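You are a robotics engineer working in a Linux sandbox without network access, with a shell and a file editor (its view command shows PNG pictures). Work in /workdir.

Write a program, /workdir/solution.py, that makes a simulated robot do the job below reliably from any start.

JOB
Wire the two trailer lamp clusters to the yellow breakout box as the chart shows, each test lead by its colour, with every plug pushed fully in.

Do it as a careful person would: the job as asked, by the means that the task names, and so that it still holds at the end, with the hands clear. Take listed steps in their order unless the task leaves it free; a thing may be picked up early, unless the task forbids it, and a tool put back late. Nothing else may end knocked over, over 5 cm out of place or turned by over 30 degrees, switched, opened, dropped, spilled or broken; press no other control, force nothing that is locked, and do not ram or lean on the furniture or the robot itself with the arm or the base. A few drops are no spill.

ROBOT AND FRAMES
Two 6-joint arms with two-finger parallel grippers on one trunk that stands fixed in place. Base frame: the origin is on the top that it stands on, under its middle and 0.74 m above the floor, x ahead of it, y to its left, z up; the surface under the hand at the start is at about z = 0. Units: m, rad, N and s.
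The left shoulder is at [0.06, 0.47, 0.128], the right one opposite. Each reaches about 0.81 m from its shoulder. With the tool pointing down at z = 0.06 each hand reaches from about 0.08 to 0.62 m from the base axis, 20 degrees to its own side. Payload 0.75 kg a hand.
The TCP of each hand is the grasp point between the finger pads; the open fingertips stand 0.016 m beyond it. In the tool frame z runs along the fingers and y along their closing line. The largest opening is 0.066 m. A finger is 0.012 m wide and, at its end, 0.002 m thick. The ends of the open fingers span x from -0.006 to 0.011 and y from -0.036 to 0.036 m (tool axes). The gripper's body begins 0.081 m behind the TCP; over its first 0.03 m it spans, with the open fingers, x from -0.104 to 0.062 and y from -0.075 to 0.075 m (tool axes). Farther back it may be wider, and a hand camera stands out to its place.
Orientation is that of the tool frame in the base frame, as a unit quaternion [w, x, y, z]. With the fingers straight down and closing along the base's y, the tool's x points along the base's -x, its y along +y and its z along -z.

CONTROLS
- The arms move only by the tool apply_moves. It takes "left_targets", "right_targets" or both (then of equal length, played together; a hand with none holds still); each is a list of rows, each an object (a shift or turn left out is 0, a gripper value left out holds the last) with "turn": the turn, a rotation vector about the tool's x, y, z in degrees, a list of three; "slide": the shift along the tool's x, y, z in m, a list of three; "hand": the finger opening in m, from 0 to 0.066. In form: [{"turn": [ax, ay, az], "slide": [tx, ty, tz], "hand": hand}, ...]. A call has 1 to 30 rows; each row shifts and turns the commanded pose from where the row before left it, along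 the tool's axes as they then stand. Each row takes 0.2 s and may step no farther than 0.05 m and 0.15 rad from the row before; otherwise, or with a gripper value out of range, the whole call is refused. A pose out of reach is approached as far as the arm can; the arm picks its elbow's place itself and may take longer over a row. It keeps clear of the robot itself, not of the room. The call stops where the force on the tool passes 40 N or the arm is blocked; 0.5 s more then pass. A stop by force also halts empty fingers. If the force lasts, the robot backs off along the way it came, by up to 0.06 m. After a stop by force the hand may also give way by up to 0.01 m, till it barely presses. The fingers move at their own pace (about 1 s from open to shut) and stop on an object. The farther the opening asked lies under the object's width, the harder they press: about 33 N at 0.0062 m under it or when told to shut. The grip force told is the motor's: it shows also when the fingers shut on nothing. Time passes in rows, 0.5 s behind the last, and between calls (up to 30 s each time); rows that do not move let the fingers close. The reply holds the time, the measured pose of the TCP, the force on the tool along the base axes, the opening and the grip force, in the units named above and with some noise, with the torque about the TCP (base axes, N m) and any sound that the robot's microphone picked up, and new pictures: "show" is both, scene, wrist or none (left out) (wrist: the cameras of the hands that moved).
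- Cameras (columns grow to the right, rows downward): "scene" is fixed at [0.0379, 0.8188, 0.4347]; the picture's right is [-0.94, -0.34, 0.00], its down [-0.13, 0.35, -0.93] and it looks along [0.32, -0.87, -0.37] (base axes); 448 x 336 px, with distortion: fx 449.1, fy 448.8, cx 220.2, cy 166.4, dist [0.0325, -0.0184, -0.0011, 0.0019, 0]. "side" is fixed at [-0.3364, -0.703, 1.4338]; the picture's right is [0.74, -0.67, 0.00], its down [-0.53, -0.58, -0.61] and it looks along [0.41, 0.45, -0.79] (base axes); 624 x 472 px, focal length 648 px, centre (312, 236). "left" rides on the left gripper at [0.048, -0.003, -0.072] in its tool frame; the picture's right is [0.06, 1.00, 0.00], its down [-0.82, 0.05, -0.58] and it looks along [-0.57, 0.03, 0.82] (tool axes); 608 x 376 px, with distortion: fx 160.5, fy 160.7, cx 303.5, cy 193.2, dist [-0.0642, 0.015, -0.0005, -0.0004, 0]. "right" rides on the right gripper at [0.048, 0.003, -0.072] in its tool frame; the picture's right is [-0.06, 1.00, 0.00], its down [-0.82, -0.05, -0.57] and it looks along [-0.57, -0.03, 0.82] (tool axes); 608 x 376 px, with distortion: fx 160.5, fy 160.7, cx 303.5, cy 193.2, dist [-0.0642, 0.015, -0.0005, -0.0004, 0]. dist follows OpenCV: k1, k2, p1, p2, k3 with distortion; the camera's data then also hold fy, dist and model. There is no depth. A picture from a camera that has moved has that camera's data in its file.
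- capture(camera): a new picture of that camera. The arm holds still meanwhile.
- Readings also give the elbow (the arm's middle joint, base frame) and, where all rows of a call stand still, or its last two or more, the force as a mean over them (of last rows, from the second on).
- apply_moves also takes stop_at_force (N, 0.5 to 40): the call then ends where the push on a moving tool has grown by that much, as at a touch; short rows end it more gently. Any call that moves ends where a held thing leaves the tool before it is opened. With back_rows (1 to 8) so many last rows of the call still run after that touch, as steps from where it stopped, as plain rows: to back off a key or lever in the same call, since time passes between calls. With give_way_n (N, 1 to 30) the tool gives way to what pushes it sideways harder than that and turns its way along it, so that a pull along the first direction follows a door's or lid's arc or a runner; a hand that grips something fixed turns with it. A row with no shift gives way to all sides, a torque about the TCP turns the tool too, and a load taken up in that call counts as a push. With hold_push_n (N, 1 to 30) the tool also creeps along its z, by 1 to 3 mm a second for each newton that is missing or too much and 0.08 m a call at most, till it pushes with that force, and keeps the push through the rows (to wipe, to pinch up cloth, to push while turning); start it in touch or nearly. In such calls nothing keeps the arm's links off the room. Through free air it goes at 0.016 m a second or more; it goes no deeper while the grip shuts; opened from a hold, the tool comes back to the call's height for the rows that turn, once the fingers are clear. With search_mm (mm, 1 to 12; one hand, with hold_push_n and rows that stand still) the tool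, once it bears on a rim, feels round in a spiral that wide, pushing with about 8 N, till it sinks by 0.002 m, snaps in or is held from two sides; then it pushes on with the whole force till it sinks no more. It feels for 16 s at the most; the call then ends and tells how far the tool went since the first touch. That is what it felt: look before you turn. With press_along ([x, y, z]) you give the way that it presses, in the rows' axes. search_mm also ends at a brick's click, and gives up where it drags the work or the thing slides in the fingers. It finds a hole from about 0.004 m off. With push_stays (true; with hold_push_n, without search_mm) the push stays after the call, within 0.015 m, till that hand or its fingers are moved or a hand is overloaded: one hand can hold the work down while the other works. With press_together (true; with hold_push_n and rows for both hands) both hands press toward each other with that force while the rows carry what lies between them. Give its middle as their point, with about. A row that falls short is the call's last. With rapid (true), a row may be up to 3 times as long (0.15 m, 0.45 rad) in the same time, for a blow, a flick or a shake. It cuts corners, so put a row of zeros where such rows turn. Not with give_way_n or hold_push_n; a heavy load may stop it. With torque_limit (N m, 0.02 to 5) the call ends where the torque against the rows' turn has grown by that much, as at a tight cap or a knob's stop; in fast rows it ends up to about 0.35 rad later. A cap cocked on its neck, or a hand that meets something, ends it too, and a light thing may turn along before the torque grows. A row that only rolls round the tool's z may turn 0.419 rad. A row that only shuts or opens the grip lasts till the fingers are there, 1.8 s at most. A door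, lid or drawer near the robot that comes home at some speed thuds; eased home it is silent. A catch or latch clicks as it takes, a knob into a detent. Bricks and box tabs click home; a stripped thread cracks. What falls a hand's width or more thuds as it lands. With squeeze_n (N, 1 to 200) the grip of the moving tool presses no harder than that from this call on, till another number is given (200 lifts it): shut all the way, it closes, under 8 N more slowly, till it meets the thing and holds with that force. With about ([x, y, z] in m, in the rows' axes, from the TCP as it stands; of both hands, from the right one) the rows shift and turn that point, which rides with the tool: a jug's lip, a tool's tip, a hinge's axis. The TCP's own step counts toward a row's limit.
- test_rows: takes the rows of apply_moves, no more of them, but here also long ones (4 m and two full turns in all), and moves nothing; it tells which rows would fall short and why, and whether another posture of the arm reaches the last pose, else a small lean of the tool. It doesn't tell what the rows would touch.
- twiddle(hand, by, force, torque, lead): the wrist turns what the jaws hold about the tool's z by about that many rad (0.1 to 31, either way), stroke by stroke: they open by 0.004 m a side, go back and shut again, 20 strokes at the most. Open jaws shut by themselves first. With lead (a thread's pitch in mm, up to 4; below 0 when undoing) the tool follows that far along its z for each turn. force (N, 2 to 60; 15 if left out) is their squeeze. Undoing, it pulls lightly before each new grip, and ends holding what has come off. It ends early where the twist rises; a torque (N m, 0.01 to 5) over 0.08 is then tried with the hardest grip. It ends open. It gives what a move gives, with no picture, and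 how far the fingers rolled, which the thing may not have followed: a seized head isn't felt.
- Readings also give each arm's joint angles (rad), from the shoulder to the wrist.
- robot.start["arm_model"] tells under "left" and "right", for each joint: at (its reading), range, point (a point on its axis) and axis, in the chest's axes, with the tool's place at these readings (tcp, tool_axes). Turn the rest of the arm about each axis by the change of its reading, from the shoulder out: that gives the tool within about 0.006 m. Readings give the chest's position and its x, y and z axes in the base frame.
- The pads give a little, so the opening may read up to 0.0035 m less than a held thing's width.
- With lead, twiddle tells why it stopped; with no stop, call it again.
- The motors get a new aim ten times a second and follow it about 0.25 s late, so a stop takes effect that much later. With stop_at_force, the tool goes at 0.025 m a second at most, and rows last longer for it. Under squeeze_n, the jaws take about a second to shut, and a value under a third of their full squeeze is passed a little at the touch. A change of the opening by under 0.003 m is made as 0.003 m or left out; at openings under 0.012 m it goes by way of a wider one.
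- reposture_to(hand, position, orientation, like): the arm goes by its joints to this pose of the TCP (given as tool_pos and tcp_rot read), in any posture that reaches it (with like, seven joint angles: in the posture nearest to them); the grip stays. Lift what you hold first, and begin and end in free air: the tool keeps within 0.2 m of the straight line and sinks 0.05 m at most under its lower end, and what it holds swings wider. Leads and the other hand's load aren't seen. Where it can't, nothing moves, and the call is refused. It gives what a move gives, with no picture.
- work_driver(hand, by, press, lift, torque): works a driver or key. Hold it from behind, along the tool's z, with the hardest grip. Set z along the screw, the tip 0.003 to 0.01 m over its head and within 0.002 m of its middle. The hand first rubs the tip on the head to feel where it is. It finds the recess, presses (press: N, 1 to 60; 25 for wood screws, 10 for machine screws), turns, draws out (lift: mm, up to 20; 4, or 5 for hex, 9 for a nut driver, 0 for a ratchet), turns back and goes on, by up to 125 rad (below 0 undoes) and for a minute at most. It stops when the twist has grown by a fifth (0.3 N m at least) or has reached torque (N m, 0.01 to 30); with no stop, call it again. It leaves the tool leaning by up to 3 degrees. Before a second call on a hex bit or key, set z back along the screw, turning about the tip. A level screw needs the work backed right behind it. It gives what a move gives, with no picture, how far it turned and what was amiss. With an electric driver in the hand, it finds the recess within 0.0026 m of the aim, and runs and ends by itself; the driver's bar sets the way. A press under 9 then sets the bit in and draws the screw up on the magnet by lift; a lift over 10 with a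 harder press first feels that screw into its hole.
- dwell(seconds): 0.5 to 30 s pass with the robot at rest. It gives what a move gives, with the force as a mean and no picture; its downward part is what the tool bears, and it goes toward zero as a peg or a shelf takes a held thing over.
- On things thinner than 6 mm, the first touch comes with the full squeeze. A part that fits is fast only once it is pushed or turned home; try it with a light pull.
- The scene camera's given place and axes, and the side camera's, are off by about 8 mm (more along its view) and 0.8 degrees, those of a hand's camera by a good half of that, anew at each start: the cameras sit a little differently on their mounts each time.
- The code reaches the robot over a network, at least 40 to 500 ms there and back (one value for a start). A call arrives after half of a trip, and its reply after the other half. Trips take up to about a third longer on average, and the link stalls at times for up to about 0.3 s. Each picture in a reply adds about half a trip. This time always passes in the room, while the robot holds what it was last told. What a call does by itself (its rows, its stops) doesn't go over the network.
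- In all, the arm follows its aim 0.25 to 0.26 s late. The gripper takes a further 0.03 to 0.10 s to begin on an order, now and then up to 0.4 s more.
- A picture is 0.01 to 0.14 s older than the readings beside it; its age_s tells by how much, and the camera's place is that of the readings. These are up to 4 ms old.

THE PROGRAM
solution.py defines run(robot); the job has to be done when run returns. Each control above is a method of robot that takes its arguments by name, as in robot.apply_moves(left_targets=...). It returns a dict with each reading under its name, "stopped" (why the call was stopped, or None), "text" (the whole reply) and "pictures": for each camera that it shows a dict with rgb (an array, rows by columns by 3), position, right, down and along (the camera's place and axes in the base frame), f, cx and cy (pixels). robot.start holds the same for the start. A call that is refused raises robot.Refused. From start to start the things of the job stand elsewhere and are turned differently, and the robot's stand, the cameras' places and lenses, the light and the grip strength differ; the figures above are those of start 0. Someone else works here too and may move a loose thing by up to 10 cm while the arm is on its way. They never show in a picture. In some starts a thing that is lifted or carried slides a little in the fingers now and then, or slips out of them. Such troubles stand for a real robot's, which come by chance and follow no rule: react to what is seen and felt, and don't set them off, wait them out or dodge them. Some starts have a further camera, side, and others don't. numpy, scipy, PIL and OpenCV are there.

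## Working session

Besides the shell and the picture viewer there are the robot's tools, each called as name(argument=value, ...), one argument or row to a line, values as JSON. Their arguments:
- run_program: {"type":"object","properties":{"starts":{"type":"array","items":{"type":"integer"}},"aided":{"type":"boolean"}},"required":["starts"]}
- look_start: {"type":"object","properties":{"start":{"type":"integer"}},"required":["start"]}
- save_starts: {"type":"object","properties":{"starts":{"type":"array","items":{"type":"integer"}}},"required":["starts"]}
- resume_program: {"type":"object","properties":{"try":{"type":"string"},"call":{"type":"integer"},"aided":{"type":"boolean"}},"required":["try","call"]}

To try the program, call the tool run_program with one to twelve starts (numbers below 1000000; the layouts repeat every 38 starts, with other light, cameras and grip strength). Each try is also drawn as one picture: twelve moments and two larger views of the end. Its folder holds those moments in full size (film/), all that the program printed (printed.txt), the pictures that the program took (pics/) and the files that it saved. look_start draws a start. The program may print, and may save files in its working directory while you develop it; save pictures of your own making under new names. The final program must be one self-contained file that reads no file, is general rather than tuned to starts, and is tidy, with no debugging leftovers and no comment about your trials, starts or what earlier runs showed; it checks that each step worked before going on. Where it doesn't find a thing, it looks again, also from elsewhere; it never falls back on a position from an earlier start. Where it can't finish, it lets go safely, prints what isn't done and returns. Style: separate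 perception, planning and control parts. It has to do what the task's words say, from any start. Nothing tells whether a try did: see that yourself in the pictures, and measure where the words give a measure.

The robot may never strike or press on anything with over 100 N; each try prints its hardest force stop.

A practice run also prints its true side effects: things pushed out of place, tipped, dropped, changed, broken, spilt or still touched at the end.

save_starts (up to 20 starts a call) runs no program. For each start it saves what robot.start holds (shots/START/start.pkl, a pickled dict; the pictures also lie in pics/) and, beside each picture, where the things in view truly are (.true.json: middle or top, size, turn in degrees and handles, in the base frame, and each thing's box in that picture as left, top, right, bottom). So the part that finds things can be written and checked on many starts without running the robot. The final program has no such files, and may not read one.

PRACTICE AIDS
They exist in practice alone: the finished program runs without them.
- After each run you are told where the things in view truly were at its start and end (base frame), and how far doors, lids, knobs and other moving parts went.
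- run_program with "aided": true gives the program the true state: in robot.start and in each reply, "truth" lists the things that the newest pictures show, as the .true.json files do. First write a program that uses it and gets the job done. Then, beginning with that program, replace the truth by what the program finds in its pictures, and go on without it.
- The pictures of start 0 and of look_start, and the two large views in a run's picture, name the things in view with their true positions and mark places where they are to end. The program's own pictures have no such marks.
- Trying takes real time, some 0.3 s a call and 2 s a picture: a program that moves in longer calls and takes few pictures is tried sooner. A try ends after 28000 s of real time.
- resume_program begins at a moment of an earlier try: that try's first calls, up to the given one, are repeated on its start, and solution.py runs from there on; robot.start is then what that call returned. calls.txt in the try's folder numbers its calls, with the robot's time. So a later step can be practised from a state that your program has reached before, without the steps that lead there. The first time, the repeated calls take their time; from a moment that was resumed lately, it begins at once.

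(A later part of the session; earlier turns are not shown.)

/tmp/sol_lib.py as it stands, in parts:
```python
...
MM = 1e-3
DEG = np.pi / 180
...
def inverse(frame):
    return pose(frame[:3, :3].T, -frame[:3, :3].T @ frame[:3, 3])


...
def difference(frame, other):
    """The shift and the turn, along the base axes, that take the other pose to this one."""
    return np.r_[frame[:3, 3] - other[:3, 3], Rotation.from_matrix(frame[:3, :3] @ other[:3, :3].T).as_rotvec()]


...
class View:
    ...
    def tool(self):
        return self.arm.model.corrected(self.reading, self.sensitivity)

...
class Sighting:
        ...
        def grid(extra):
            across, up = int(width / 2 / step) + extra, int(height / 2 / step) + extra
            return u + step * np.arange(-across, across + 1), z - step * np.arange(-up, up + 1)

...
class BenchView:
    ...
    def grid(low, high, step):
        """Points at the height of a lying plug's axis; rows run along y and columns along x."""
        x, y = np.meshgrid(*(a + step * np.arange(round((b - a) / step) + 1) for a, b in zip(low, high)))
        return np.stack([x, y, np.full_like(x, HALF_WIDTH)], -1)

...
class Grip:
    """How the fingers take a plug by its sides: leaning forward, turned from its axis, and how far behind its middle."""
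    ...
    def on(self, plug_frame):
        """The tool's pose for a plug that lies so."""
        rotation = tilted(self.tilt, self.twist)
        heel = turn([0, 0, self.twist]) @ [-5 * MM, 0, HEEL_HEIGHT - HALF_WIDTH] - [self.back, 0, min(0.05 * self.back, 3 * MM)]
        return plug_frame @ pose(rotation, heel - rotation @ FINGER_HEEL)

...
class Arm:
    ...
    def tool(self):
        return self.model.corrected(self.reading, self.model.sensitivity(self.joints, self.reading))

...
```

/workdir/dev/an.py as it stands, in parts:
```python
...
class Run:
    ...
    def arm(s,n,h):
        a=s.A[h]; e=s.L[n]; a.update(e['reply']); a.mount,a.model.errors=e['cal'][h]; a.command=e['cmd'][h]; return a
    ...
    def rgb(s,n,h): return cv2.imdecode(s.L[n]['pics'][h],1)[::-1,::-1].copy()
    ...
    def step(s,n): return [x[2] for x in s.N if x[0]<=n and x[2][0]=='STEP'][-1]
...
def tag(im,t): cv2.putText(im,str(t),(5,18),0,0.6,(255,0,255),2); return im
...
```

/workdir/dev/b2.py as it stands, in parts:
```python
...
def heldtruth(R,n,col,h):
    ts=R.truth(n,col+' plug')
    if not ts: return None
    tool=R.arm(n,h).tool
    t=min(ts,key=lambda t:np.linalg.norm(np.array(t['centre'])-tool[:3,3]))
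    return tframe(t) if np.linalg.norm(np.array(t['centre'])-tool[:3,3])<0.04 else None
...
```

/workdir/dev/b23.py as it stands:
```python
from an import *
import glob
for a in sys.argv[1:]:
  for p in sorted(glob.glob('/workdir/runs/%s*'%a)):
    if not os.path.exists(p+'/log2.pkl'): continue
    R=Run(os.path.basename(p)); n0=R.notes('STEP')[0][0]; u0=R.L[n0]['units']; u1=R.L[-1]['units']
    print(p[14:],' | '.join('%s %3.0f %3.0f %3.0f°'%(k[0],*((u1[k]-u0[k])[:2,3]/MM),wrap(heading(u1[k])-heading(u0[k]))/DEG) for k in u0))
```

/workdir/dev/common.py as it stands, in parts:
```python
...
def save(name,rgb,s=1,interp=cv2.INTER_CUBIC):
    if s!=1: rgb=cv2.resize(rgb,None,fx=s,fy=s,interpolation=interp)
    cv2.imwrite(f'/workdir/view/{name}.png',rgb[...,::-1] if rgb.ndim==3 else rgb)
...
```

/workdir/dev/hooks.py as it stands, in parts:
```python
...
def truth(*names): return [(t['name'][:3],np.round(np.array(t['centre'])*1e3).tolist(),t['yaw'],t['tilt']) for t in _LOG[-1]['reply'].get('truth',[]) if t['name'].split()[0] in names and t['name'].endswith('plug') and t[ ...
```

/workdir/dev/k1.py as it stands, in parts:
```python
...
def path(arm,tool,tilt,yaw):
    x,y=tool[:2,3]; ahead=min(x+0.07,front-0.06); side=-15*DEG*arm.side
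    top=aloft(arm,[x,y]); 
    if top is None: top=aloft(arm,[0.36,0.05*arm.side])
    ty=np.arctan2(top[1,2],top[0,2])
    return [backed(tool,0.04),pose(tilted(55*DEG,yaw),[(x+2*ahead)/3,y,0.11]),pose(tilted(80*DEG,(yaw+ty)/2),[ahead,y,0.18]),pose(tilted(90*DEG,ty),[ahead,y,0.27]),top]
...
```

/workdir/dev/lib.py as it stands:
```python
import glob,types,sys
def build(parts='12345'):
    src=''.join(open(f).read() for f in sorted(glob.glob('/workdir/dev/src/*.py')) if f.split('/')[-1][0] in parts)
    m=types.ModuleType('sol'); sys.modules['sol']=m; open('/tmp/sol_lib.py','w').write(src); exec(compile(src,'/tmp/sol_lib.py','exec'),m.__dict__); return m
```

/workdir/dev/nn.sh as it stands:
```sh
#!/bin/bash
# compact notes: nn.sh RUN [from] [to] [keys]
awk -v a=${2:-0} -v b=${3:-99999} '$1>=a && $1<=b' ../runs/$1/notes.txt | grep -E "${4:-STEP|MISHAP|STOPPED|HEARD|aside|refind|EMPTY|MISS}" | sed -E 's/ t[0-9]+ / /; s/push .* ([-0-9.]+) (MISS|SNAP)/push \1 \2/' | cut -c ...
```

run_program(
  starts=[52,38,39,42,43,44,46,47],
  aided=true,
)

```text
start 52: the program ran to its end; ended at 1221 s after 822 calls; force stops 0; side effects: none; picture: runs/042_start52/film.png
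truly, at the start (base frame, m): yellow test lead middle [0.275, 0.15, 0.003]; yellow plug middle [0.392, 0.183, 0.007], turned -86.0 degrees; yellow plug middle [0.396, 0.133, 0.007], turned -86.0 degrees; blue test lead middle [0.225, -0.06, 0.003]; blue plug middle [0.343, -0.033, 0.007], turned -89.0 degrees; blue plug middle [0.344, -0.083, 0.007], turned -89.0 degrees; black test lead middle [0.265, 0.351, 0.003]; black plug middle [0.377, 0.396, 0.007], turned -80.0 degrees; black plug middle [0.386, 0.347, 0.007], turned -80.0 degrees; brown test lead middle [0.25, 0.235, 0.003]; brown plug middle [0.362, 0.282, 0.007], turned -79.0 degrees; brown plug middle [0.371, 0.233, 0.007], turned -79.0 degrees; red test lead middle [0.28, -0.175, 0.003]; red plug middle [0.402, -0.169, 0.007], turned -99.0 degrees; red plug middle [0.394, -0.218, 0.007], turned -99.0 degrees; green test lead middle [0.261, 0.033, 0.003]
truly, at the end (base frame, m): yellow test lead middle [0.338, 0.258, 0.017]; yellow plug middle [0.452, 0.353, 0.036], turned -84.0 degrees; yellow plug middle [0.437, 0.151, 0.036], turned -90.0 degrees; blue test lead middle [0.341, 0.168, 0.017]; blue plug middle [0.461, 0.261, 0.036], turned -84.0 degrees; blue plug middle [0.437, 0.117, 0.036], turned -90.0 degrees; black test lead middle [0.336, 0.259, 0.016]; black plug middle [0.456, 0.307, 0.036], turned -84.0 degrees; black plug middle [0.437, 0.185, 0.036], turned -90.0 degrees; brown test lead middle [0.335, -0.05, 0.018]; brown plug middle [0.437, 0.015, 0.036], turned -90.0 degrees; brown plug middle [0.461, -0.105, 0.036], turned -94.0 degrees; red test lead middle [0.339, 0.0, 0.019]; red plug middle [0.437, 0.083, 0.037], turned -90.0 degrees; red plug middle [0.465, -0.059, 0.036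], turned -94.0 degrees; green test lead middle [0.34, -0.058, 0.018]
Trying anew: the black plug is not held well.
seated 12 steps 14 pushes 13 mishaps 2 calls 822 t 1221.2 cpu 140

start 38: the program ran to its end; ended at 1441 s after 914 calls; force stops 0; side effects: none; picture: runs/042_start38/film.png
truly, at the start (base frame, m): yellow test lead middle [0.243, 0.127, 0.003]; yellow plug middle [0.369, 0.127, 0.007], turned -98.0 degrees; yellow plug middle [0.351, 0.086, 0.007], turned -97.0 degrees; blue test lead middle [0.259, -0.098, 0.003]; blue plug middle [0.38, -0.084, 0.007], turned -95.0 degrees; blue plug middle [0.375, -0.134, 0.007], turned -95.0 degrees; black test lead middle [0.286, 0.318, 0.003]; black plug middle [0.403, 0.349, 0.007], turned -87.0 degrees; black plug middle [0.405, 0.299, 0.007], turned -87.0 degrees; brown test lead middle [0.214, 0.238, 0.003]; brown plug middle [0.341, 0.246, 0.007], turned -87.0 degrees; brown plug middle [0.319, 0.197, 0.007], turned -94.0 degrees; red test lead middle [0.249, -0.199, 0.003]; red plug middle [0.369, -0.18, 0.007], turned -93.0 degrees; red plug middle [0.366, -0.23, 0.007], turned -93.0 degrees; green test lead middle [0.255, 0.07, 0.003]
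truly, at the end (base frame, m): yellow test lead middle [0.339, 0.192, 0.025]; yellow plug middle [0.454, 0.302, 0.036], turned -91.0 degrees; yellow plug middle [0.433, 0.099, 0.036], turned -90.0 degrees; blue test lead middle [0.333, 0.152, 0.029]; blue plug middle [0.434, 0.065, 0.036], turned -89.0 degrees; blue plug middle [0.453, 0.21, 0.036], turned 89.0 degrees; black test lead middle [0.33, 0.209, 0.019]; black plug middle [0.453, 0.256, 0.036], turned -91.0 degrees; black plug middle [0.433, 0.133, 0.036], turned -90.0 degrees; brown test lead middle [0.342, -0.101, 0.015]; brown plug middle [0.454, -0.155, 0.036], turned -94.0 degrees; brown plug middle [0.434, -0.037, 0.036], turned -89.0 degrees; red test lead middle [0.333, -0.049, 0.018]; red plug middle [0.434, 0.031, 0.036], turned -90.0 degrees; red plug middle [0.456, -0.109, 0.036], turned -94.0 degrees; green test lead middle [0.353, -0.112, 0.027]
Trying anew: the grip on the yellow plug is not clean.
seated 12 steps 14 pushes 15 mishaps 2 calls 914 t 1440.7 cpu 155

start 39: the program ran to its end; ended at 1610 s after 931 calls; force stops 0; side effects: none; picture: runs/042_start39/film.png
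truly, at the start (base frame, m): yellow test lead middle [0.231, 0.073, 0.003]; yellow plug middle [0.339, 0.128, 0.007], turned -75.0 degrees; yellow plug middle [0.353, 0.08, 0.007], turned -75.0 degrees; blue test lead middle [0.195, -0.004, 0.003]; blue plug middle [0.316, -0.008, 0.007], turned -102.0 degrees; blue plug middle [0.305, -0.056, 0.007], turned -104.0 degrees; black test lead middle [0.201, 0.308, 0.003]; black plug middle [0.322, 0.303, 0.007], turned -104.0 degrees; black plug middle [0.31, 0.255, 0.007], turned -104.0 degrees; brown test lead middle [0.274, 0.201, 0.003]; brown plug middle [0.39, 0.235, 0.007], turned -86.0 degrees; brown plug middle [0.394, 0.185, 0.007], turned -86.0 degrees; red test lead middle [0.25, -0.18, 0.003]; red plug middle [0.37, -0.198, 0.007], turned -110.0 degrees; red plug middle [0.352, -0.245, 0.007], turned -110.0 degrees; green test lead middle [0.275, -0.009, 0.003]
truly, at the end (base frame, m): yellow test lead middle [0.329, 0.2, 0.016]; yellow plug middle [0.434, 0.303, 0.036], turned -88.0 degrees; yellow plug middle [0.437, 0.101, 0.036], turned -90.0 degrees; blue test lead middle [0.323, 0.143, 0.017]; blue plug middle [0.437, 0.211, 0.036], turned -88.0 degrees; blue plug middle [0.436, 0.067, 0.036], turned -90.0 degrees; black test lead middle [0.33, 0.191, 0.028]; black plug middle [0.437, 0.135, 0.036], turned -90.0 degrees; black plug middle [0.435, 0.257, 0.036], turned 91.0 degrees; brown test lead middle [0.339, -0.11, 0.02]; brown plug middle [0.439, -0.16, 0.036], turned -87.0 degrees; brown plug middle [0.436, -0.035, 0.036], turned -90.0 degrees; red test lead middle [0.324, -0.046, 0.018]; red plug middle [0.437, 0.033, 0.036], turned -90.0 degrees; red plug middle [0.437, -0.114, 0.036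], turned -87.0 degrees; green test lead middle [0.334, -0.11, 0.017]
Trying anew: the black plug is not held well.
Trying anew: the black plug is not held well.
seated 12 steps 15 pushes 14 mishaps 2 calls 931 t 1609.5 cpu 130

start 42: the program ran to its end; ended at 1455 s after 869 calls; force stops 0; side effects: none; picture: runs/042_start42/film.png
truly, at the start (base frame, m): yellow test lead middle [0.258, 0.074, 0.003]; yellow plug middle [0.377, 0.119, 0.007], turned -76.0 degrees; yellow plug middle [0.373, 0.068, 0.007], turned -83.0 degrees; blue test lead middle [0.227, -0.071, 0.003]; blue plug middle [0.357, -0.073, 0.007], turned -100.0 degrees; blue plug middle [0.33, -0.117, 0.007], turned -97.0 degrees; black test lead middle [0.285, 0.307, 0.003]; black plug middle [0.399, 0.348, 0.007], turned -82.0 degrees; black plug middle [0.406, 0.299, 0.007], turned -82.0 degrees; brown test lead middle [0.281, 0.236, 0.003]; brown plug middle [0.4, 0.258, 0.007], turned -91.0 degrees; brown plug middle [0.399, 0.208, 0.007], turned -91.0 degrees; red test lead middle [0.264, -0.144, 0.003]; red plug middle [0.383, -0.164, 0.007], turned -108.0 degrees; red plug middle [0.366, -0.211, 0.007], turned -113.0 degrees; green test lead middle [0.217, 0.0, 0.003]
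truly, at the end (base frame, m): yellow test lead middle [0.347, 0.213, 0.016]; yellow plug middle [0.467, 0.303, 0.036], turned -92.0 degrees; yellow plug middle [0.437, 0.1, 0.036], turned -90.0 degrees; blue test lead middle [0.342, 0.12, 0.017]; blue plug middle [0.463, 0.211, 0.036], turned -92.0 degrees; blue plug middle [0.437, 0.066, 0.036], turned -90.0 degrees; black test lead middle [0.344, 0.217, 0.016]; black plug middle [0.465, 0.257, 0.036], turned -92.0 degrees; black plug middle [0.436, 0.134, 0.036], turned -89.0 degrees; brown test lead middle [0.36, -0.12, 0.02]; brown plug middle [0.437, -0.036, 0.036], turned -89.0 degrees; brown plug middle [0.436, -0.155, 0.036], turned -91.0 degrees; red test lead middle [0.323, -0.042, 0.018]; red plug middle [0.437, 0.032, 0.036], turned -90.0 degrees; red plug middle [0.437, -0.109, 0.036], turned -90.0 degrees; green test lead middle [0.331, -0.103, 0.016]
Trying anew: the black plug is not held well.
Trying anew: a cord is caught.
seated 12 steps 14 pushes 13 mishaps 2 calls 869 t 1454.8 cpu 151

start 43: the program ran to its end; ended at 1565 s after 960 calls; force stops 0; side effects: none; picture: runs/042_start43/film.png
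truly, at the start (base frame, m): yellow test lead middle [0.264, 0.159, 0.003]; yellow plug middle [0.385, 0.17, 0.007], turned -97.0 degrees; yellow plug middle [0.379, 0.12, 0.007], turned -97.0 degrees; blue test lead middle [0.245, -0.047, 0.003]; blue plug middle [0.365, -0.026, 0.007], turned -92.0 degrees; blue plug middle [0.363, -0.076, 0.007], turned -92.0 degrees; black test lead middle [0.276, 0.446, 0.003]; black plug middle [0.395, 0.423, 0.007], turned -113.0 degrees; black plug middle [0.375, 0.377, 0.007], turned -113.0 degrees; brown test lead middle [0.246, 0.322, 0.003]; brown plug middle [0.361, 0.283, 0.007], turned -120.0 degrees; brown plug middle [0.336, 0.24, 0.007], turned -120.0 degrees; red test lead middle [0.231, -0.219, 0.003]; red plug middle [0.328, -0.146, 0.007], turned -65.0 degrees; red plug middle [0.35, -0.191, 0.007], turned -65.0 degrees; green test lead middle [0.279, 0.025, 0.003]
truly, at the end (base frame, m): yellow test lead middle [0.34, 0.263, 0.017]; yellow plug middle [0.453, 0.364, 0.036], turned -89.0 degrees; yellow plug middle [0.437, 0.151, 0.036], turned -90.0 degrees; blue test lead middle [0.334, 0.202, 0.017]; blue plug middle [0.455, 0.272, 0.036], turned -89.0 degrees; blue plug middle [0.437, 0.117, 0.036], turned -90.0 degrees; black test lead middle [0.331, 0.26, 0.025]; black plug middle [0.437, 0.185, 0.036], turned 89.0 degrees; black plug middle [0.454, 0.318, 0.035], turned 91.0 degrees; brown test lead middle [0.334, -0.04, 0.016]; brown plug middle [0.431, -0.105, 0.036], turned -91.0 degrees; brown plug middle [0.437, 0.015, 0.036], turned -90.0 degrees; red test lead middle [0.32, 0.011, 0.018]; red plug middle [0.437, 0.083, 0.036], turned -90.0 degrees; red plug middle [0.43, -0.059, 0.036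], turned -91.0 degrees; green test lead middle [0.327, -0.043, 0.018]
Trying anew: a pose was out of reach.
Trying anew: a pose was out of reach.
Trying anew: a pose was out of reach.
Trying anew: a pose was out of reach.
seated 12 steps 15 pushes 16 mishaps 4 calls 960 t 1564.5 cpu 163

start 44: the program ran to its end; ended at 1291 s after 746 calls; force stops 0; side effects: none; picture: runs/042_start44/film.png
truly, at the start (base frame, m): yellow test lead middle [0.237, 0.109, 0.003]; yellow plug middle [0.355, 0.138, 0.007], turned -88.0 degrees; yellow plug middle [0.356, 0.088, 0.007], turned -88.0 degrees; blue test lead middle [0.202, -0.073, 0.003]; blue plug middle [0.322, -0.053, 0.007], turned -93.0 degrees; blue plug middle [0.319, -0.103, 0.007], turned -93.0 degrees; black test lead middle [0.25, 0.348, 0.003]; black plug middle [0.369, 0.365, 0.007], turned -94.0 degrees; black plug middle [0.366, 0.315, 0.007], turned -94.0 degrees; brown test lead middle [0.269, 0.252, 0.003]; brown plug middle [0.387, 0.224, 0.007], turned -115.0 degrees; brown plug middle [0.365, 0.179, 0.007], turned -115.0 degrees; red test lead middle [0.23, -0.182, 0.003]; red plug middle [0.351, -0.174, 0.007], turned -98.0 degrees; red plug middle [0.344, -0.223, 0.007], turned -98.0 degrees; green test lead middle [0.26, 0.041, 0.003]
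truly, at the end (base frame, m): yellow test lead middle [0.33, 0.203, 0.016]; yellow plug middle [0.437, 0.301, 0.036], turned -90.0 degrees; yellow plug middle [0.437, 0.101, 0.036], turned -90.0 degrees; blue test lead middle [0.329, 0.138, 0.029]; blue plug middle [0.437, 0.068, 0.036], turned -92.0 degrees; blue plug middle [0.437, 0.209, 0.036], turned -175.0 degrees; black test lead middle [0.322, 0.2, 0.017]; black plug middle [0.437, 0.255, 0.036], turned -90.0 degrees; black plug middle [0.437, 0.135, 0.036], turned -90.0 degrees; brown test lead middle [0.341, -0.092, 0.017]; brown plug middle [0.451, -0.157, 0.036], turned -103.0 degrees; brown plug middle [0.436, -0.035, 0.036], turned -90.0 degrees; red test lead middle [0.336, -0.044, 0.019]; red plug middle [0.436, 0.033, 0.036], turned -91.0 degrees; red plug middle [0.461, -0.112, 0.036], turned -103.0 degrees; green test lead middle [0.331, -0.096, 0.017]
seated 12 steps 12 pushes 12 mishaps 0 calls 746 t 1291.3 cpu 105

start 46: the program ran to its end; ended at 1346 s after 764 calls; force stops 0; side effects: none; picture: runs/042_start46/film.png
truly, at the start (base frame, m): yellow test lead middle [0.226, 0.119, 0.003]; yellow plug middle [0.347, 0.124, 0.007], turned -100.0 degrees; yellow plug middle [0.339, 0.075, 0.007], turned -100.0 degrees; blue test lead middle [0.199, -0.071, 0.003]; blue plug middle [0.321, -0.064, 0.007], turned -99.0 degrees; blue plug middle [0.311, -0.12, 0.007], turned -99.0 degrees; black test lead middle [0.286, 0.388, 0.003]; black plug middle [0.406, 0.375, 0.007], turned -108.0 degrees; black plug middle [0.391, 0.327, 0.007], turned -108.0 degrees; brown test lead middle [0.231, 0.225, 0.003]; brown plug middle [0.352, 0.225, 0.007], turned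 -102.0 degrees; brown plug middle [0.341, 0.176, 0.007], turned -102.0 degrees; red test lead middle [0.265, -0.131, 0.003]; red plug middle [0.383, -0.103, 0.007], turned -92.0 degrees; red plug middle [0.384, -0.153, 0.007], turned -89.0 degrees; green test lead middle [0.289, -0.022, 0.002]
truly, at the end (base frame, m): yellow test lead middle [0.332, 0.203, 0.016]; yellow plug middle [0.441, 0.301, 0.036], turned -87.0 degrees; yellow plug middle [0.437, 0.101, 0.036], turned -90.0 degrees; blue test lead middle [0.34, 0.135, 0.023]; blue plug middle [0.437, 0.067, 0.036], turned 153.0 degrees; blue plug middle [0.446, 0.209, 0.036], turned -87.0 degrees; black test lead middle [0.333, 0.198, 0.028]; black plug middle [0.437, 0.135, 0.036], turned 26.0 degrees; black plug middle [0.443, 0.255, 0.036], turned -87.0 degrees; brown test lead middle [0.363, -0.117, 0.021]; brown plug middle [0.437, -0.035, 0.036], turned -90.0 degrees; brown plug middle [0.441, -0.16, 0.036], turned 140.0 degrees; red test lead middle [0.328, -0.042, 0.017]; red plug middle [0.437, 0.033, 0.036], turned -90.0 degrees; red plug middle [0.445, -0.114, 0.036], turned -95.0 degrees; green test lead middle [0.331, -0.1, 0.015]
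seated 12 steps 12 pushes 12 mishaps 0 calls 764 t 1345.8 cpu 112

start 47: the program ran to its end; ended at 1143 s after 774 calls; force stops 0; side effects: none; picture: runs/042_start47/film.png
truly, at the start (base frame, m): yellow test lead middle [0.278, 0.142, 0.003]; yellow plug middle [0.399, 0.134, 0.007], turned -102.0 degrees; yellow plug middle [0.385, 0.085, 0.007], turned -108.0 degrees; blue test lead middle [0.266, -0.138, 0.008]; blue plug middle [0.378, -0.094, 0.007], turned -85.0 degrees; blue plug middle [0.382, -0.144, 0.007], turned -85.0 degrees; black test lead middle [0.221, 0.251, 0.003]; black plug middle [0.331, 0.321, 0.007], turned -65.0 degrees; black plug middle [0.327, 0.275, 0.007], turned -59.0 degrees; brown test lead middle [0.274, 0.201, 0.004]; brown plug middle [0.393, 0.225, 0.007], turned -90.0 degrees; brown plug middle [0.391, 0.175, 0.007], turned -94.0 degrees; red test lead middle [0.186, -0.128, 0.003]; red plug middle [0.304, -0.157, 0.007], turned -116.0 degrees; red plug middle [0.282, -0.202, 0.007], turned -116.0 degrees; green test lead middle [0.277, 0.006, 0.003]
truly, at the end (base frame, m): yellow test lead middle [0.33, 0.2, 0.015]; yellow plug middle [0.437, 0.301, 0.036], turned -90.0 degrees; yellow plug middle [0.437, 0.101, 0.036], turned -90.0 degrees; blue test lead middle [0.324, 0.132, 0.022]; blue plug middle [0.437, 0.209, 0.036], turned -90.0 degrees; blue plug middle [0.437, 0.067, 0.036], turned -90.0 degrees; black test lead middle [0.335, 0.192, 0.018]; black plug middle [0.437, 0.135, 0.036], turned -98.0 degrees; black plug middle [0.437, 0.255, 0.036], turned -90.0 degrees; brown test lead middle [0.34, -0.102, 0.018]; brown plug middle [0.449, -0.153, 0.036], turned -98.0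 degrees; brown plug middle [0.437, -0.035, 0.036], turned -90.0 degrees; red test lead middle [0.332, -0.044, 0.022]; red plug middle [0.437, 0.033, 0.036], turned -90.0 degrees; red plug middle [0.455, -0.107, 0.036], turned -98.0 degrees; green test lead middle [0.331, -0.099, 0.017]
Trying anew: the yellow plug is not held well.
seated 12 steps 13 pushes 13 mishaps 1 calls 774 t 1142.7 cpu 98
```

```bash
cd /workdir/dev; ./nn.sh 042_start43 0 9999 "STEP|MISHAP|STOPPED|aside|MISS|depth" 150; python b23.py 042
```

```text
20 STEP brown left (right,TAIL) (0.366,0.287) -30 (38,20,0) (18,38) 1.1 0 (0.319,0.0791)
73 depth 0.832 0
79 push 1.8 MISS
97 depth 0.0187 0
103 push 0.1 MISS
123 depth -2.12 0
138 STEP brown right (box,58R) (0.292,0.066) 91 (30,0,0) (-0,-24) -13.5 0.0261 False
161 depth 1.59 0
186 STEP yellow left (left,TURN) (0.391,0.167) 0 (30,0,0) (0,24) 0.0303 0 (0.333,0.148)
238 depth 0.324 0
300 STEP yellow left (box,L) (0.339,0.172) -45 (30,20,0) (0,-24) -19.7 0 False
325 depth 1.58 0
341 STEP black left (left,TAIL) (0.401,0.424) -17 (30,-20,0) (0,-24) 0.633 0.00418 (0.333,0.149)
356 aside (0.857,(0.363,0.389))
360 MISHAP a pose was out of reach
363 MISHAP a pose was out of reach
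369 STEP black left (left,TAIL) (0.381,0.376) -23 (30,-20,0) (0,-24) 0.695 0.00731 (0.333,0.149)
371 MISHAP a pose was out of reach
377 STEP blue left (left,FOG) (0.369,-0.027) -3 (30,0,0) (0,-24) 1.61 0.0784 (0.333,0.119)
428 depth -3.18 0
434 push -1.1 MISS
448 depth 0.789 3.18
479 STEP blue left (box,54G) (0.343,0.137) -24 (30,0,0) (0,24) -19.9 0.00522 False
504 depth -0.374 0
533 STEP green right (right,TURN) (0.399,0.0605) 3 (30,0,0) (-0,24) 0.0303 0 (0.333,0.0492)
584 depth 1 0
607 STEP green left (box,R) (0.368,0.023) 18 (30,0,0) (0,24) -20 0 False
631 depth 0.824 0
654 STEP red right (right,STOP) (0.354,-0.193) 25 (30,0,0) (-0,-24) 0.771 0.024 (0.305,0.0599)
702 depth 0.813 0
725 STEP red left (box,54) (0.314,0.0385) 27 (30,0,0) (0,24) -19.8 0.0094 False
752 depth 1.52 0
777 STEP black left (left,TAIL) (0.4,0.407) -33 (30,0,0) (0,24) 2.49 0.00209 (0.334,0.0996)
790 aside (1.67,(0.229,0.21))
807 MISHAP a pose was out of reach
815 STEP black left (box,58L) (0.236,0.206) -41 (30,0,0) (0,-24) 0.484 0 (0.364,0.39)
864 depth 1.15 0
884 STEP black left (left,TAIL) (0.372,0.389) 39 (30,0,0) (0,24) -20 0 False
912 depth 0.732 0
918 push 2.1 MISS
934 depth 0.66 0
042_start38 l  -0  -0   0° | b   1   1  -0° | r   1  -1   0°
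042_start39 l   0   0   0° | b  -0   0   0° | r   2  -1   0°
042_start42 l  -1   1  -0° | b   2  -1   0° | r   2  -2   0°
042_start43 l  14   5  -4° | b  -1   1   0° | r   0  -0   0°
042_start44 l   0   0   0° | b  -0   0   0° | r   1  -1  -0°
042_start46 l  -0  -0   0° | b  -0   0  -0° | r  -0   0   0°
042_start47 l  -0   0  -0° | b   1   0  -0° | r   1  -1   0°
042_start52 l  -2   4  -1° | b   0  -0  -0° | r   1  -0   0°
```

```bash
cd /workdir/dev; grep -h -E " depth " ../runs/042*/notes.txt | awk '{printf "%s/%s ", $4,$5}'; echo; for s in 52 38 39 42 47; do echo == $s; grep -B4 -E "MISHAP" ../runs/042_start$s/notes.txt | grep -E "hold|MISHAP|grip|snag" | cut -c1-120; done; grep -E "STEP|push|locate" ../runs/042_start44/notes.txt | grep -A2 "(right," | cut -c1-330
```

```text
0.218/0 -0.834/0 0.352/0 0.621/0 0.212/0 -0.455/0 -2.4/0 -2.31/0 -1.14/0 1.54/0 -2.24/0 0.427/0 1.17/0 0.0783/0 0.89/0 -0.589/0 -0.549/0 -0.396/0 1.05/0 -0.224/0 -2.69/0 0.227/0 0.528/0 -1.15/0 0.74/0 -0.562/0 -0.397/0 1.42/0 1.06/0 1.28/0 0.736/0 1.66/0 1.12/0 -0.293/0 1.19/0 0.795/0 -0.199/0 0.673/0 0.489/0 -0.366/0 0.674/0 1.15/0 0.832/0 0.0187/0 -2.12/0 1.59/0 0.324/0 1.58/0 -3.18/0 0.789/3.18 -0.374/0 1/0 0.824/0 0.813/0 1.52/0 1.15/0 0.732/0 0.66/0 1.08/0 0.684/0 0.121/0 0.682/0 0.301/0 1.17/0 0.969/0 1.01/0 0.00376/0 1.03/0 0.785/0 1.9/0 1.56/0 1.39/0 0.857/0 0.566/0 0.791/0 1.64/0 -0.192/0 1.08/0 1.37/0 1.26/0 0.276/0 -0.27/0 1.63/0 0.576/0 0.459/0 1.16/0 1.06/0 0.333/0 -0.732/0 0.61/0 -0.381/0 -0.137/0 -2.62/0 -0.527/0 0.364/0 -1.64/0 -0.178/0 -3.21/0 0.149/0 -1.34/0 -1.92/0 -0.21/0 0.402/0 0.336/0 0.597/0 0.0951/0 -0.0885/0 0.584/0 
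== 52
10 t30 MISHAP a pose was out of reach
595 t916 hold 11.9 None
596 t918 hold 11.9 None
600 t922 snag (-24.2,-20.4,9.64,-44.6,1.76,-39.8) (6.9,13,1.2) (0.269,0.122,0.071)
606 t928 MISHAP the black plug is not held well
== 38
10 t31 MISHAP a pose was out of reach
234 t402 grip 13.5
238 t406 MISHAP the grip on the yellow plug is not clean
== 39
55 t133 hold 11.8 None
56 t135 hold 11.8 None
67 t148 MISHAP the black plug is not held well
113 t221 hold 11.8 None
114 t223 hold 11.8 None
128 t239 MISHAP the black plug is not held well
== 42
636 t1112 hold 11.9 None
637 t1114 hold 11.9 None
642 t1119 snag (-21.4,-16.1,7.34,-42.1,2.61,-37.5) (2.3,14.3,-0.7) (0.278,0.0645,0.0947)
648 t1127 MISHAP the black plug is not held well
660 t1146 grip 2.3
672 t1159 snag (-16.7,-10.7,17.6,-38.7,0.369,-32.5) (6.7,-7.5,-6.3) (0.282,0.0205,0.0342)
672 t1159 MISHAP a cord is caught
== 47
289 t463 hold 11.8 None
290 t465 hold 11.8 None
302 t478 MISHAP the yellow plug is not held well
95 t200 STEP brown right (right,TAIL) (0.332,0.155) 33 (38,0,0) (-0,-24) -18.1 0.0951 False
118 t231 locate 6 (-0.0596,0.0636,-0.102) -0.113
149 t278 push 0.7 5:2.2 5:4.6 5:6.3 5:7.8 5:8.5 6:8.5 7:8.9 8:9.5 9:10.6 9:12.3 12.3 SNAP
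--
495 t869 STEP green right (right,TURN) (0.369,-0.0035) -11 (30,0,0) (-0,-24) 0.0302 0 (0.333,0.000474)
538 t944 locate 5 (0.694,0.47,-0.069) -0.166
567 t991 push 0.0 5:0.2 5:3.6 5:6.6 5:7.8 5:8.0 6:8.3 7:9.1 7:9.3 8:10.0 9:11.7 12.3 SNAP
--
621 t1081 STEP red right (right,STOP) (0.341,-0.223) -8 (30,0,0) (-0,-24) 0.667 0.0313 (0.332,0.0303)
661 t1152 locate 4 (0.169,-1.3,-0.392) 0.159
684 t1187 push 0.8 5:1.4 5:7.2 5:8.7 5:9.1 6:9.9 6:10.8 6:12.0 12.6 SNAP
```

```bash
cd /workdir/dev; cat > t.py <<'E'
from b2 import *
o=[]
for name,ns in (('042_start52',(595,596)),('042_start39',(55,56,113,114)),('042_start42',(636,637)),('042_start47',(289,290))):
    R=Run(name)
    for n in ns:
        st=R.step(n); h=st[2]
        im=R.rgb(n,h)[130:290,224:384]
        o.append(tag(cv2.resize(im,None,fx=1.6,fy=1.6,interpolation=cv2.INTER_CUBIC),f'{name[-2:]}:{n}'))
        ts=R.truth(n,st[1]+' plug'); f=heldtruth(R,n,st[1],h)
        if f is not None:
            held=inverse(Grip(st[6][0]*DEG,0,0).on(np.eye(4))); d=inverse(R.arm(n,h).tool@held)@f
            print(name,n,d[:3,3]/MM,np.arcsin(d[2,0])/DEG)
save('a',grid(o,5))
E
python t.py; awk '$1>=341 && $1<=372' ../runs/042_start43/notes.txt | cut -c1-150; awk '$1>=777 && $1<=808' ../runs/042_start43/notes.txt | cut -c1-150
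```

```text
042_start52 595 [ 5.2 -2.9  2.1] 1.3915921816589982
042_start52 596 [ 5.8 -1.9  2.7] 1.0459441654244397
042_start39 55 [-4.3  0.  -4.2] 3.5078151392785553
042_start39 56 [-3.7  0.2 -4.2] 4.099197186094714
042_start39 113 [-2.2 -0.5 -1.7] 0.6074373015105254
042_start39 114 [-2.1 -0.4 -2.1] 0.3149531959677114
042_start42 636 [ 4.1 -1.2  1.1] 1.2397247384114818
042_start42 637 [ 4.3 -1.2  1.3] 0.7132053570869833
042_start47 289 [ 6.1 -1.7 -9.2] -50.84741523527059
042_start47 290 [ 6.9 -1.9 -9.1] -51.24926499265909
341 t588 plugs 2 ((blu,36,-8,-7,0.725),(blu,37,-3,-3,0.693),(bla,38,38,-20,0.698),(bla,40,42,-17,0.633),(red,33,-15,27,0.766),(red,35,-19,26,0.748),(g
341 t588 STEP black left (left,TAIL) (0.401,0.424) -17 (30,-20,0) (0,-24) 0.633 0.00418 (0.333,0.149)
342 t594 hover (0.934,(1,-0.5),-7)
342 t594 shaft (0,0.0608,0.0656,0.0692)
349 t603 down 0 (-0.423,0.921,-0.806)
351 t605 grip 12
356 t612 aside (0.857,(0.363,0.389))
359 t616 HEARD thud
360 t617 MISHAP a pose was out of reach
363 t623 MISHAP a pose was out of reach
369 t638 plugs 2 ((blu,36,-8,-6,0.76),(blu,37,-3,-2,0.669),(bla,38,38,-23,0.715),(bla,40,41,-33,0.63),(red,33,-15,26,0.768),(red,35,-19,27,0.737),(gre
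369 t638 STEP black left (left,TAIL) (0.381,0.376) -23 (30,-20,0) (0,-24) 0.695 0.00731 (0.333,0.149)
371 t644 MISHAP a pose was out of reach
777 t1289 plugs 2 ((bla,40,41,-33,0.632),(bla,38,38,-26,0.631))
777 t1289 STEP black left (left,TAIL) (0.4,0.407) -33 (30,0,0) (0,24) 2.49 0.00209 (0.334,0.0996)
778 t1294 hover (0.95,(1.5,1.5),-3)
778 t1294 shaft (0,0.0608,0.0656,0.0692)
785 t1303 down 0 (-1.45,0.0793,-0.377)
787 t1305 grip 12
790 t1309 aside (1.67,(0.229,0.21))
807 t1326 MISHAP a pose was out of reach
```

View /workdir/view/a.png

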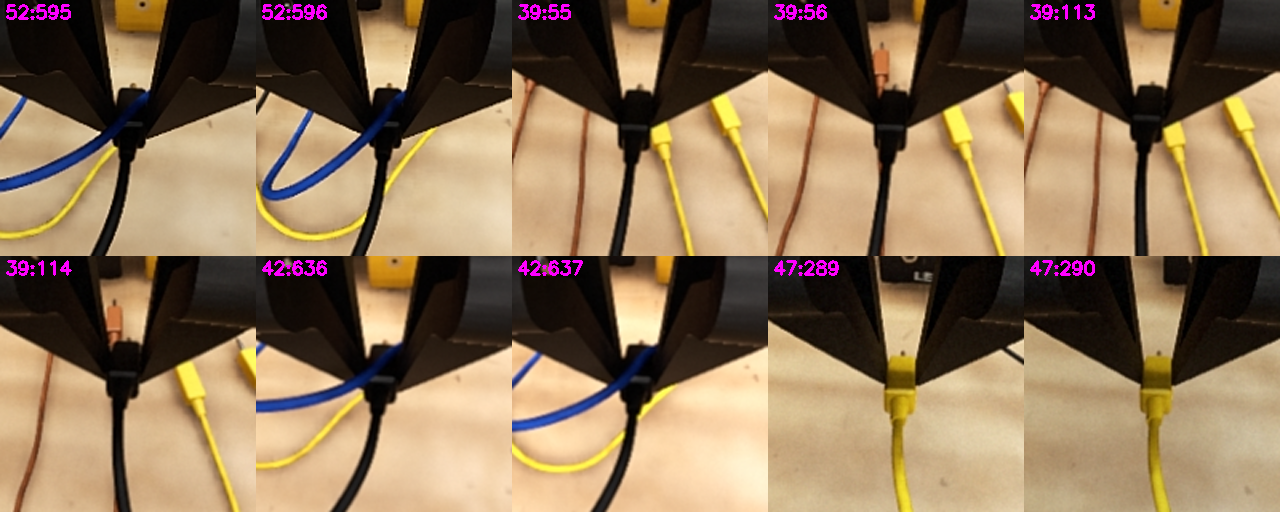

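```bash
cd /workdir/dev; cat > t2.py <<'E'
from an import *
R=Run('042_start43')
for n in list(range(350,372))+list(range(786,793)):
    e=R.L[n]; a=R.arm(n,'left'); tx=e['reply']['text']
    i=tx.find('out of reach')
    print(n,e['name'][:6],np.round(a.reading[:3,3]*1e3),np.round(difference(a.command,a.reading)*1e3),np.round(a.joints,2).tolist(),tx[max(0,i-100):i+140].replace('\n',' ') if i>=0 else '')
print(a.model.ranges.tolist())
print(R.L[10]['reply']['text'][:300], Run('042_start52').L[10]['reply']['text'][:400])
E
python t2.py
```

```text
350 apply_ [389. 426.  19.] [  8.  -1.   3.   2. -20.  -1.] [-0.1, 0.05, 2.4, 0.84, 0.55, -1.56] 
351 apply_ [389. 426.  19.] [  7.  -1.   3.   3. -18.  -1.] [-0.1, 0.05, 2.4, 0.84, 0.55, -1.56] 
352 apply_ [374. 440.  50.] [  2.   0.   3.   4. -15.  -5.] [-0.16, -0.08, 2.4, 0.7, 0.67, -1.44] 
353 apply_ [380. 432.  83.] [  2.  -1.   3.   2. -16.   4.] [-0.16, -0.24, 2.57, 1.2, 0.49, -1.69] 
354 apply_ [385. 427. 120.] [  1.  -0.   2.  -2. -14.   8.] [-0.03, -0.39, 2.71, 2.15, 0.32, -2.36] 
355 apply_ [299. 442. 150.] [ 1. -1. -0.  8. -4. -5.] [0.1, -1.01, 2.98, 2.85, 0.05, -2.87] 
356 apply_ [313. 442. 147.] [ 72. -11.  17.  13. -98.  61.] [0.09, -0.88, 2.96, 2.96, 0.15, -2.98] s: [0.089, -0.885, 0.0, 2.965, 2.964, 0.154, -2.978] left_elbow: [-0.1338, 0.487, 0.3638] left hand out of reach, approached as far as the arm can: row 1 (row 1: joint 4, 6 at its end (1 is at the shoulder); short by 0.01 m and 0.035 rad) r
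357 apply_ [309. 442. 148.] [-12. -13. -25.  25. 236.  45.] [0.1, -0.92, 2.96, 3.02, 0.11, -3.03] s: [0.103, -0.918, 0.0, 2.965, 3.025, 0.108, -3.028] left_elbow: [-0.141, 0.4909, 0.3578] left hand out of reach, approached as far as the arm can: row 2 (row 2: joint 4, 6 at its end (1 is at the shoulder); short by 0.013 m and 0.105 rad) 
358 apply_ [305. 442. 149.] [  68.   -7. -104.  284.  640. -638.] [0.11, -0.95, 2.97, 3.03, 0.07, -3.04] s: [0.108, -0.953, 0.0, 2.967, 3.033, 0.068, -3.037] left_elbow: [-0.1489, 0.493, 0.3499] left hand out of reach, approached as far as the arm can: row 2 (row 2: the arm can't take that pose from this posture; short by 0.011 m and 0.122 rad
359 apply_ [305. 442. 149.] [ 0.  0. -0.  4. -0. -2.] [0.11, -0.95, 2.97, 3.03, 0.07, -3.03] 
360 apply_ [305. 442. 149.] [-0.  0. -0.  1.  0.  0.] [0.11, -0.95, 2.97, 3.04, 0.07, -3.04] 
361 apply_ [305. 441. 149.] [ 0.  0.  0.  2. -1.  0.] [0.11, -0.95, 2.97, 3.03, 0.07, -3.02] 
362 repost [304. 441. 180.] [  2.   0.   8.  -1. -17.  -3.] [0.13, -1.04, 2.87, 3.08, -0.14, -3.07] 
363 apply_ [303. 439. 177.] [  26. -214.   20.   54.  648.   96.] [0.15, -1.04, 2.86, 2.96, -0.16, -2.94] s: [0.147, -1.042, 0.0, 2.864, 2.965, -0.157, -2.941] left_elbow: [-0.166, 0.5039, 0.331] left hand out of reach, approached as far as the arm can: row 2 (row 2: the arm can't take that pose from this posture; short by 0.034 m and 0.105 rad
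364 apply_ [303. 439. 177.] [-0. -0. -0. -2.  0.  2.] [0.15, -1.04, 2.86, 2.96, -0.16, -2.93] 
365 repost [302. 439. 208.] [  2.   1.   9.   0. -19.   4.] [0.15, -1.08, 2.76, 3.06, -0.32, -3.04] 
366 apply_ [302. 439. 208.] [  2.   1.   9.   0. -19.   4.] [0.14, -1.08, 2.76, 3.07, -0.32, -3.05] 
367 repost [302. 439. 208.] [  2.   0.   9.   0. -19.   4.] [0.14, -1.08, 2.75, 3.08, -0.32, -3.06] 
368 apply_ [327. 227. 190.] [  2.  -1.   7. -11.  -8.   4.] [0.96, -0.18, 1.98, 2.67, -1.09, -2.02] 
369 apply_ [284. 271. 188.] [  1.  -1.  10. -23. -21.  -2.] [0.79, -0.23, 1.96, 3.04, -1.35, -2.34] 
370 apply_ [308. 330. 151.] [  44.   73.  -79. -109. -209. -429.] [0.56, -0.38, 2.24, 3.06, -1.01, -2.85] s: [0.565, -0.382, 0.0, 2.243, 3.056, -1.009, -2.852] left_elbow: [0.0119, 0.4998, 0.429] left hand out of reach, approached as far as the arm can: row 4 (row 4: joint 4 at its end (1 is at the shoulder); short by 0.028 m and 0.122 rad) rig
371 apply_ [308. 330. 151.] [ 0. -0.  0. -0. -0.  0.] [0.56, -0.38, 2.24, 3.06, -1.01, -2.85] 
786 apply_ [387. 410.  21.] [  5.  -1.   4.  -2. -12.  10.] [0.0, 0.01, 2.44, 0.81, 0.43, -1.34] 
787 apply_ [387. 410.  22.] [  4.  -1.   3.  -1. -10.  12.] [0.0, 0.01, 2.44, 0.81, 0.43, -1.35] 
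788 apply_ [374. 422.  51.] [ -2.  -1.   5.   4. -15.   4.] [-0.05, -0.11, 2.44, 0.66, 0.56, -1.22] 
789 apply_ [379. 417.  76.] [ -1.  -1.   4.  -1. -16.  13.] [0.07, -0.27, 2.58, 0.84, 0.22, -1.06] 
790 apply_ [382. 415.  86.] [   3.   -5.   18.  -32. -147.  201.] [0.15, -0.3, 2.63, 0.63, 0.05, -0.69] es: [0.15, -0.305, 0.0, 2.627, 0.632, 0.049, -0.686] left_elbow: [0.0271, 0.4749, 0.4321] left hand out of reach, approached as far as the arm can: row 2 (row 2: the arm can't take that pose from this posture; short by 0.007 m and 0.105 rad
791 apply_ [355. 397. 103.] [ 0.  0.  1. -6.  5. -6.] [0.32, -0.44, 2.64, -0.55, 0.22, 0.62] 
792 apply_ [330. 379. 113.] [  3.  -1.   6. -14.  -3.  -1.] [0.5, -0.53, 2.64, -0.64, 0.42, 0.83] 
[[-3.05433, 3.05433], [-1.81514, 1.22173], [0.03491, 3.10669], [-3.05433, 3.05433], [-1.8326, 2.19911], [-3.05433, 3.05433]]
time_s: 34.4
left_tool_pos: [0.2884, 0.1842, 0.0913]
left_tcp_rot: [0.278, 0.6, 0.706, -0.254]
left_force: [-7.2, 4.1, 0.7]
left_torque: [0.16, -0.28, 0.14]
left_gripper_width: 0.0657
left_finger_force: 0.0
left_joint angles: [0.611, -0.093, 0.0, 2.382, 1.15, 0.6, -1.709]
left_elbow: [0.086, 0.452,  time_s: 30.2
left_tool_pos: [0.315, 0.1734, 0.0919]
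left_tcp_rot: [0.337, 0.377, 0.848, -0.159]
left_force: [6.0, -8.3, -2.6]
left_torque: [0.29, 0.16, -0.07]
left_gripper_width: 0.0658
left_finger_force: 0.1
left_joint angles: [0.86, -0.11, 0.0, 2.395, 0.009, 0.094, 0.012]
left_elbow: [0.0768, 0.45, 0.4332]
left hand out of reach, approached as far as the arm can: row 9 (row 9: the arm can't take
```

```bash
cd /workdir/dev; cat > b35.py <<'E'
from an import *
import glob
rows=[]
for name in sorted(os.path.basename(p) for a in sys.argv[1:] for p in glob.glob(f'/workdir/runs/{a}*')):
    try: R=Run(name)
    except Exception: continue
    out=[]
    for n,e in enumerate(R.L):
        if n>16 and 'out of reach' in e['reply']['text']:
            h='left' if 'left hand out' in e['reply']['text'] else 'right'; a=R.arm(n,h)
            last=[x for x in R.N if x[0]<=n][-1]
            out.append(f"{n}{h[0]}:{np.round(a.reading[:3,3]*100).astype(int).tolist()} b{a.joints[4]:.2f} f{a.joints[3]:.1f}")
    if out: print(name,*out[:5],len(out))
    for i,(n,t,w) in enumerate(R.N):
        if w[0]=='grip': g=n
        if w[0]=='landed':
            st=R.step(n); J=np.array([R.arm(k,st[2]).joints for k in range(g,n+1)]); s=1 if st[2]=='left' else -1
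            rows.append((*(st[4]*[1,s]),st[5]*s,J[:,4].min(),abs(J[:,4]).min(),(J[:,3]*s).min(),(J[:,3]*s).max(),J[-1,3]*s,J[-1,4]))
r=np.array(rows); np.set_printoptions(precision=2); print(len(r))
for c in range(3,9): print(c,np.percentile(r[:,c],[0,2,10,50,90,98,100]))
print(r[np.argsort(r[:,4])[:14]])
print(r[r[:,1]>0.3])
E
python b35.py 037 038 039 040 042
```

```text
038_start36 1399r:[44, -26, 8] b0.05 f-0.0 1
039_start40 448l:[20, 37, 6] b0.83 f-0.6 1
040_start52 1403l:[20, 32, 6] b0.48 f-0.7 1
042_start43 356l:[31, 44, 15] b0.15 f3.0 357l:[31, 44, 15] b0.11 f3.0 358l:[31, 44, 15] b0.07 f3.0 363l:[30, 44, 18] b-0.16 f3.0 370l:[31, 33, 15] b-1.01 f3.1 6
222
3 [0.1  0.24 0.36 0.6  0.92 0.98 1.02]
4 [0.1  0.24 0.36 0.6  0.92 0.98 1.02]
5 [-2.43 -2.13 -1.95 -1.69  0.62  0.7   0.76]
6 [-1.08 -0.76 -0.67 -0.46  1.89  1.95  1.99]
7 [-1.88 -1.75 -1.68 -1.59  1.88  1.94  1.99]
8 [0.6  0.67 0.71 1.3  1.41 1.55 1.75]
[[  0.43   0.42  -9.     0.1    0.1   -2.43   0.48  -1.66   1.36]
 [  0.36   0.29 -41.     0.15   0.15  -0.85   1.93   1.72   1.  ]
 [  0.36   0.14 -79.     0.21   0.21  -1.76   0.68  -1.65   1.33]
 [  0.37   0.4   -5.     0.22   0.22  -2.32   0.28  -1.47   1.5 ]
 [  0.37   0.4    9.     0.24   0.24  -2.31   0.16  -1.61   1.29]
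 [  0.24   0.21 -41.     0.26   0.26  -1.64   0.22  -1.31   0.6 ]
 [  0.41   0.28 -26.     0.26   0.26  -0.61   1.89   1.89   0.7 ]
 [  0.42   0.24 -20.     0.27   0.27   0.24   1.82   1.69   0.98]
 [  0.36   0.37  -2.     0.27   0.27  -2.17  -0.45  -1.64   1.35]
 [  0.26  -0.01 -79.     0.27   0.27  -0.59   1.67   1.67   1.3 ]
 [  0.42   0.24 -22.     0.28   0.28   0.26   1.83   1.68   0.99]
 [  0.39   0.16  -7.     0.28   0.28  -1.77  -0.06  -1.5    1.12]
 [  0.39   0.23 -17.     0.29   0.29   0.33   1.89   1.89   0.69]
 [  0.39   0.28   1.     0.31   0.31   0.76   1.99   1.99   0.61]]
[[  0.39   0.32   5.     0.46   0.46  -1.99  -0.67  -1.63   1.32]
 [  0.36   0.32  13.     0.52   0.52  -1.98  -0.75  -1.59   1.5 ]
 [  0.43   0.42  -9.     0.1    0.1   -2.43   0.48  -1.66   1.36]
 [  0.38   0.36  19.     0.41   0.41  -2.1   -0.39  -1.59   1.32]
 [  0.35   0.32  -1.     0.38   0.38  -2.    -0.73  -1.59   1.46]
 [  0.34   0.31  -1.     0.38   0.38  -1.88  -0.64  -1.66   0.94]
 [  0.37   0.4   -5.     0.22   0.22  -2.32   0.28  -1.47   1.5 ]
 [  0.4    0.3    3.     0.46   0.46  -1.97  -0.66  -1.68   1.28]
 [  0.35   0.31  -4.     0.42   0.42  -1.96  -0.62  -1.6    1.35]
 [  0.28   0.32  48.     0.85   0.85  -1.81  -0.55  -1.62   1.31]
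 [  0.35   0.33  24.     0.63   0.63  -2.01  -0.7   -1.63   1.31]
 [  0.34   0.33  -6.     0.34   0.34  -2.06  -0.64  -1.68   1.31]
 [  0.39   0.32   5.     0.47   0.47  -2.    -0.67  -1.63   1.32]
 [  0.35   0.32   0.     0.37   0.37  -2.    -0.73  -1.66   1.3 ]
 [  0.35   0.33  24.     0.64   0.64  -2.    -0.72  -1.64   1.32]
 [  0.34   0.33  -8.     0.31   0.31  -2.06  -0.64  -1.67   1.32]
 [  0.35   0.34  37.     0.62   0.62  -1.93  -0.59  -1.45   1.75]
 [  0.3    0.3   18.     0.73   0.73  -1.78  -0.58  -1.52   1.41]
 [  0.38   0.31  36.     0.65   0.65   0.64   1.96   1.71   1.07]
 [  0.38   0.35  11.     0.46   0.46  -2.03  -0.52  -1.59   1.35]
 [  0.39   0.35   4.     0.34   0.34  -2.09  -0.46  -1.64   1.27]
 [  0.32   0.3  -14.     0.36   0.36  -1.98  -0.62  -1.56   1.65]
 [  0.39   0.35  10.     0.41   0.41  -2.15  -0.59  -1.69   1.29]
 [  0.36   0.37  -2.     0.27   0.27  -2.17  -0.45  -1.64   1.35]
 [  0.38   0.33 -15.     0.38   0.38  -2.01  -0.71  -1.62   1.37]
 [  0.37   0.4    9.     0.24   0.24  -2.31   0.16  -1.61   1.29]]
```

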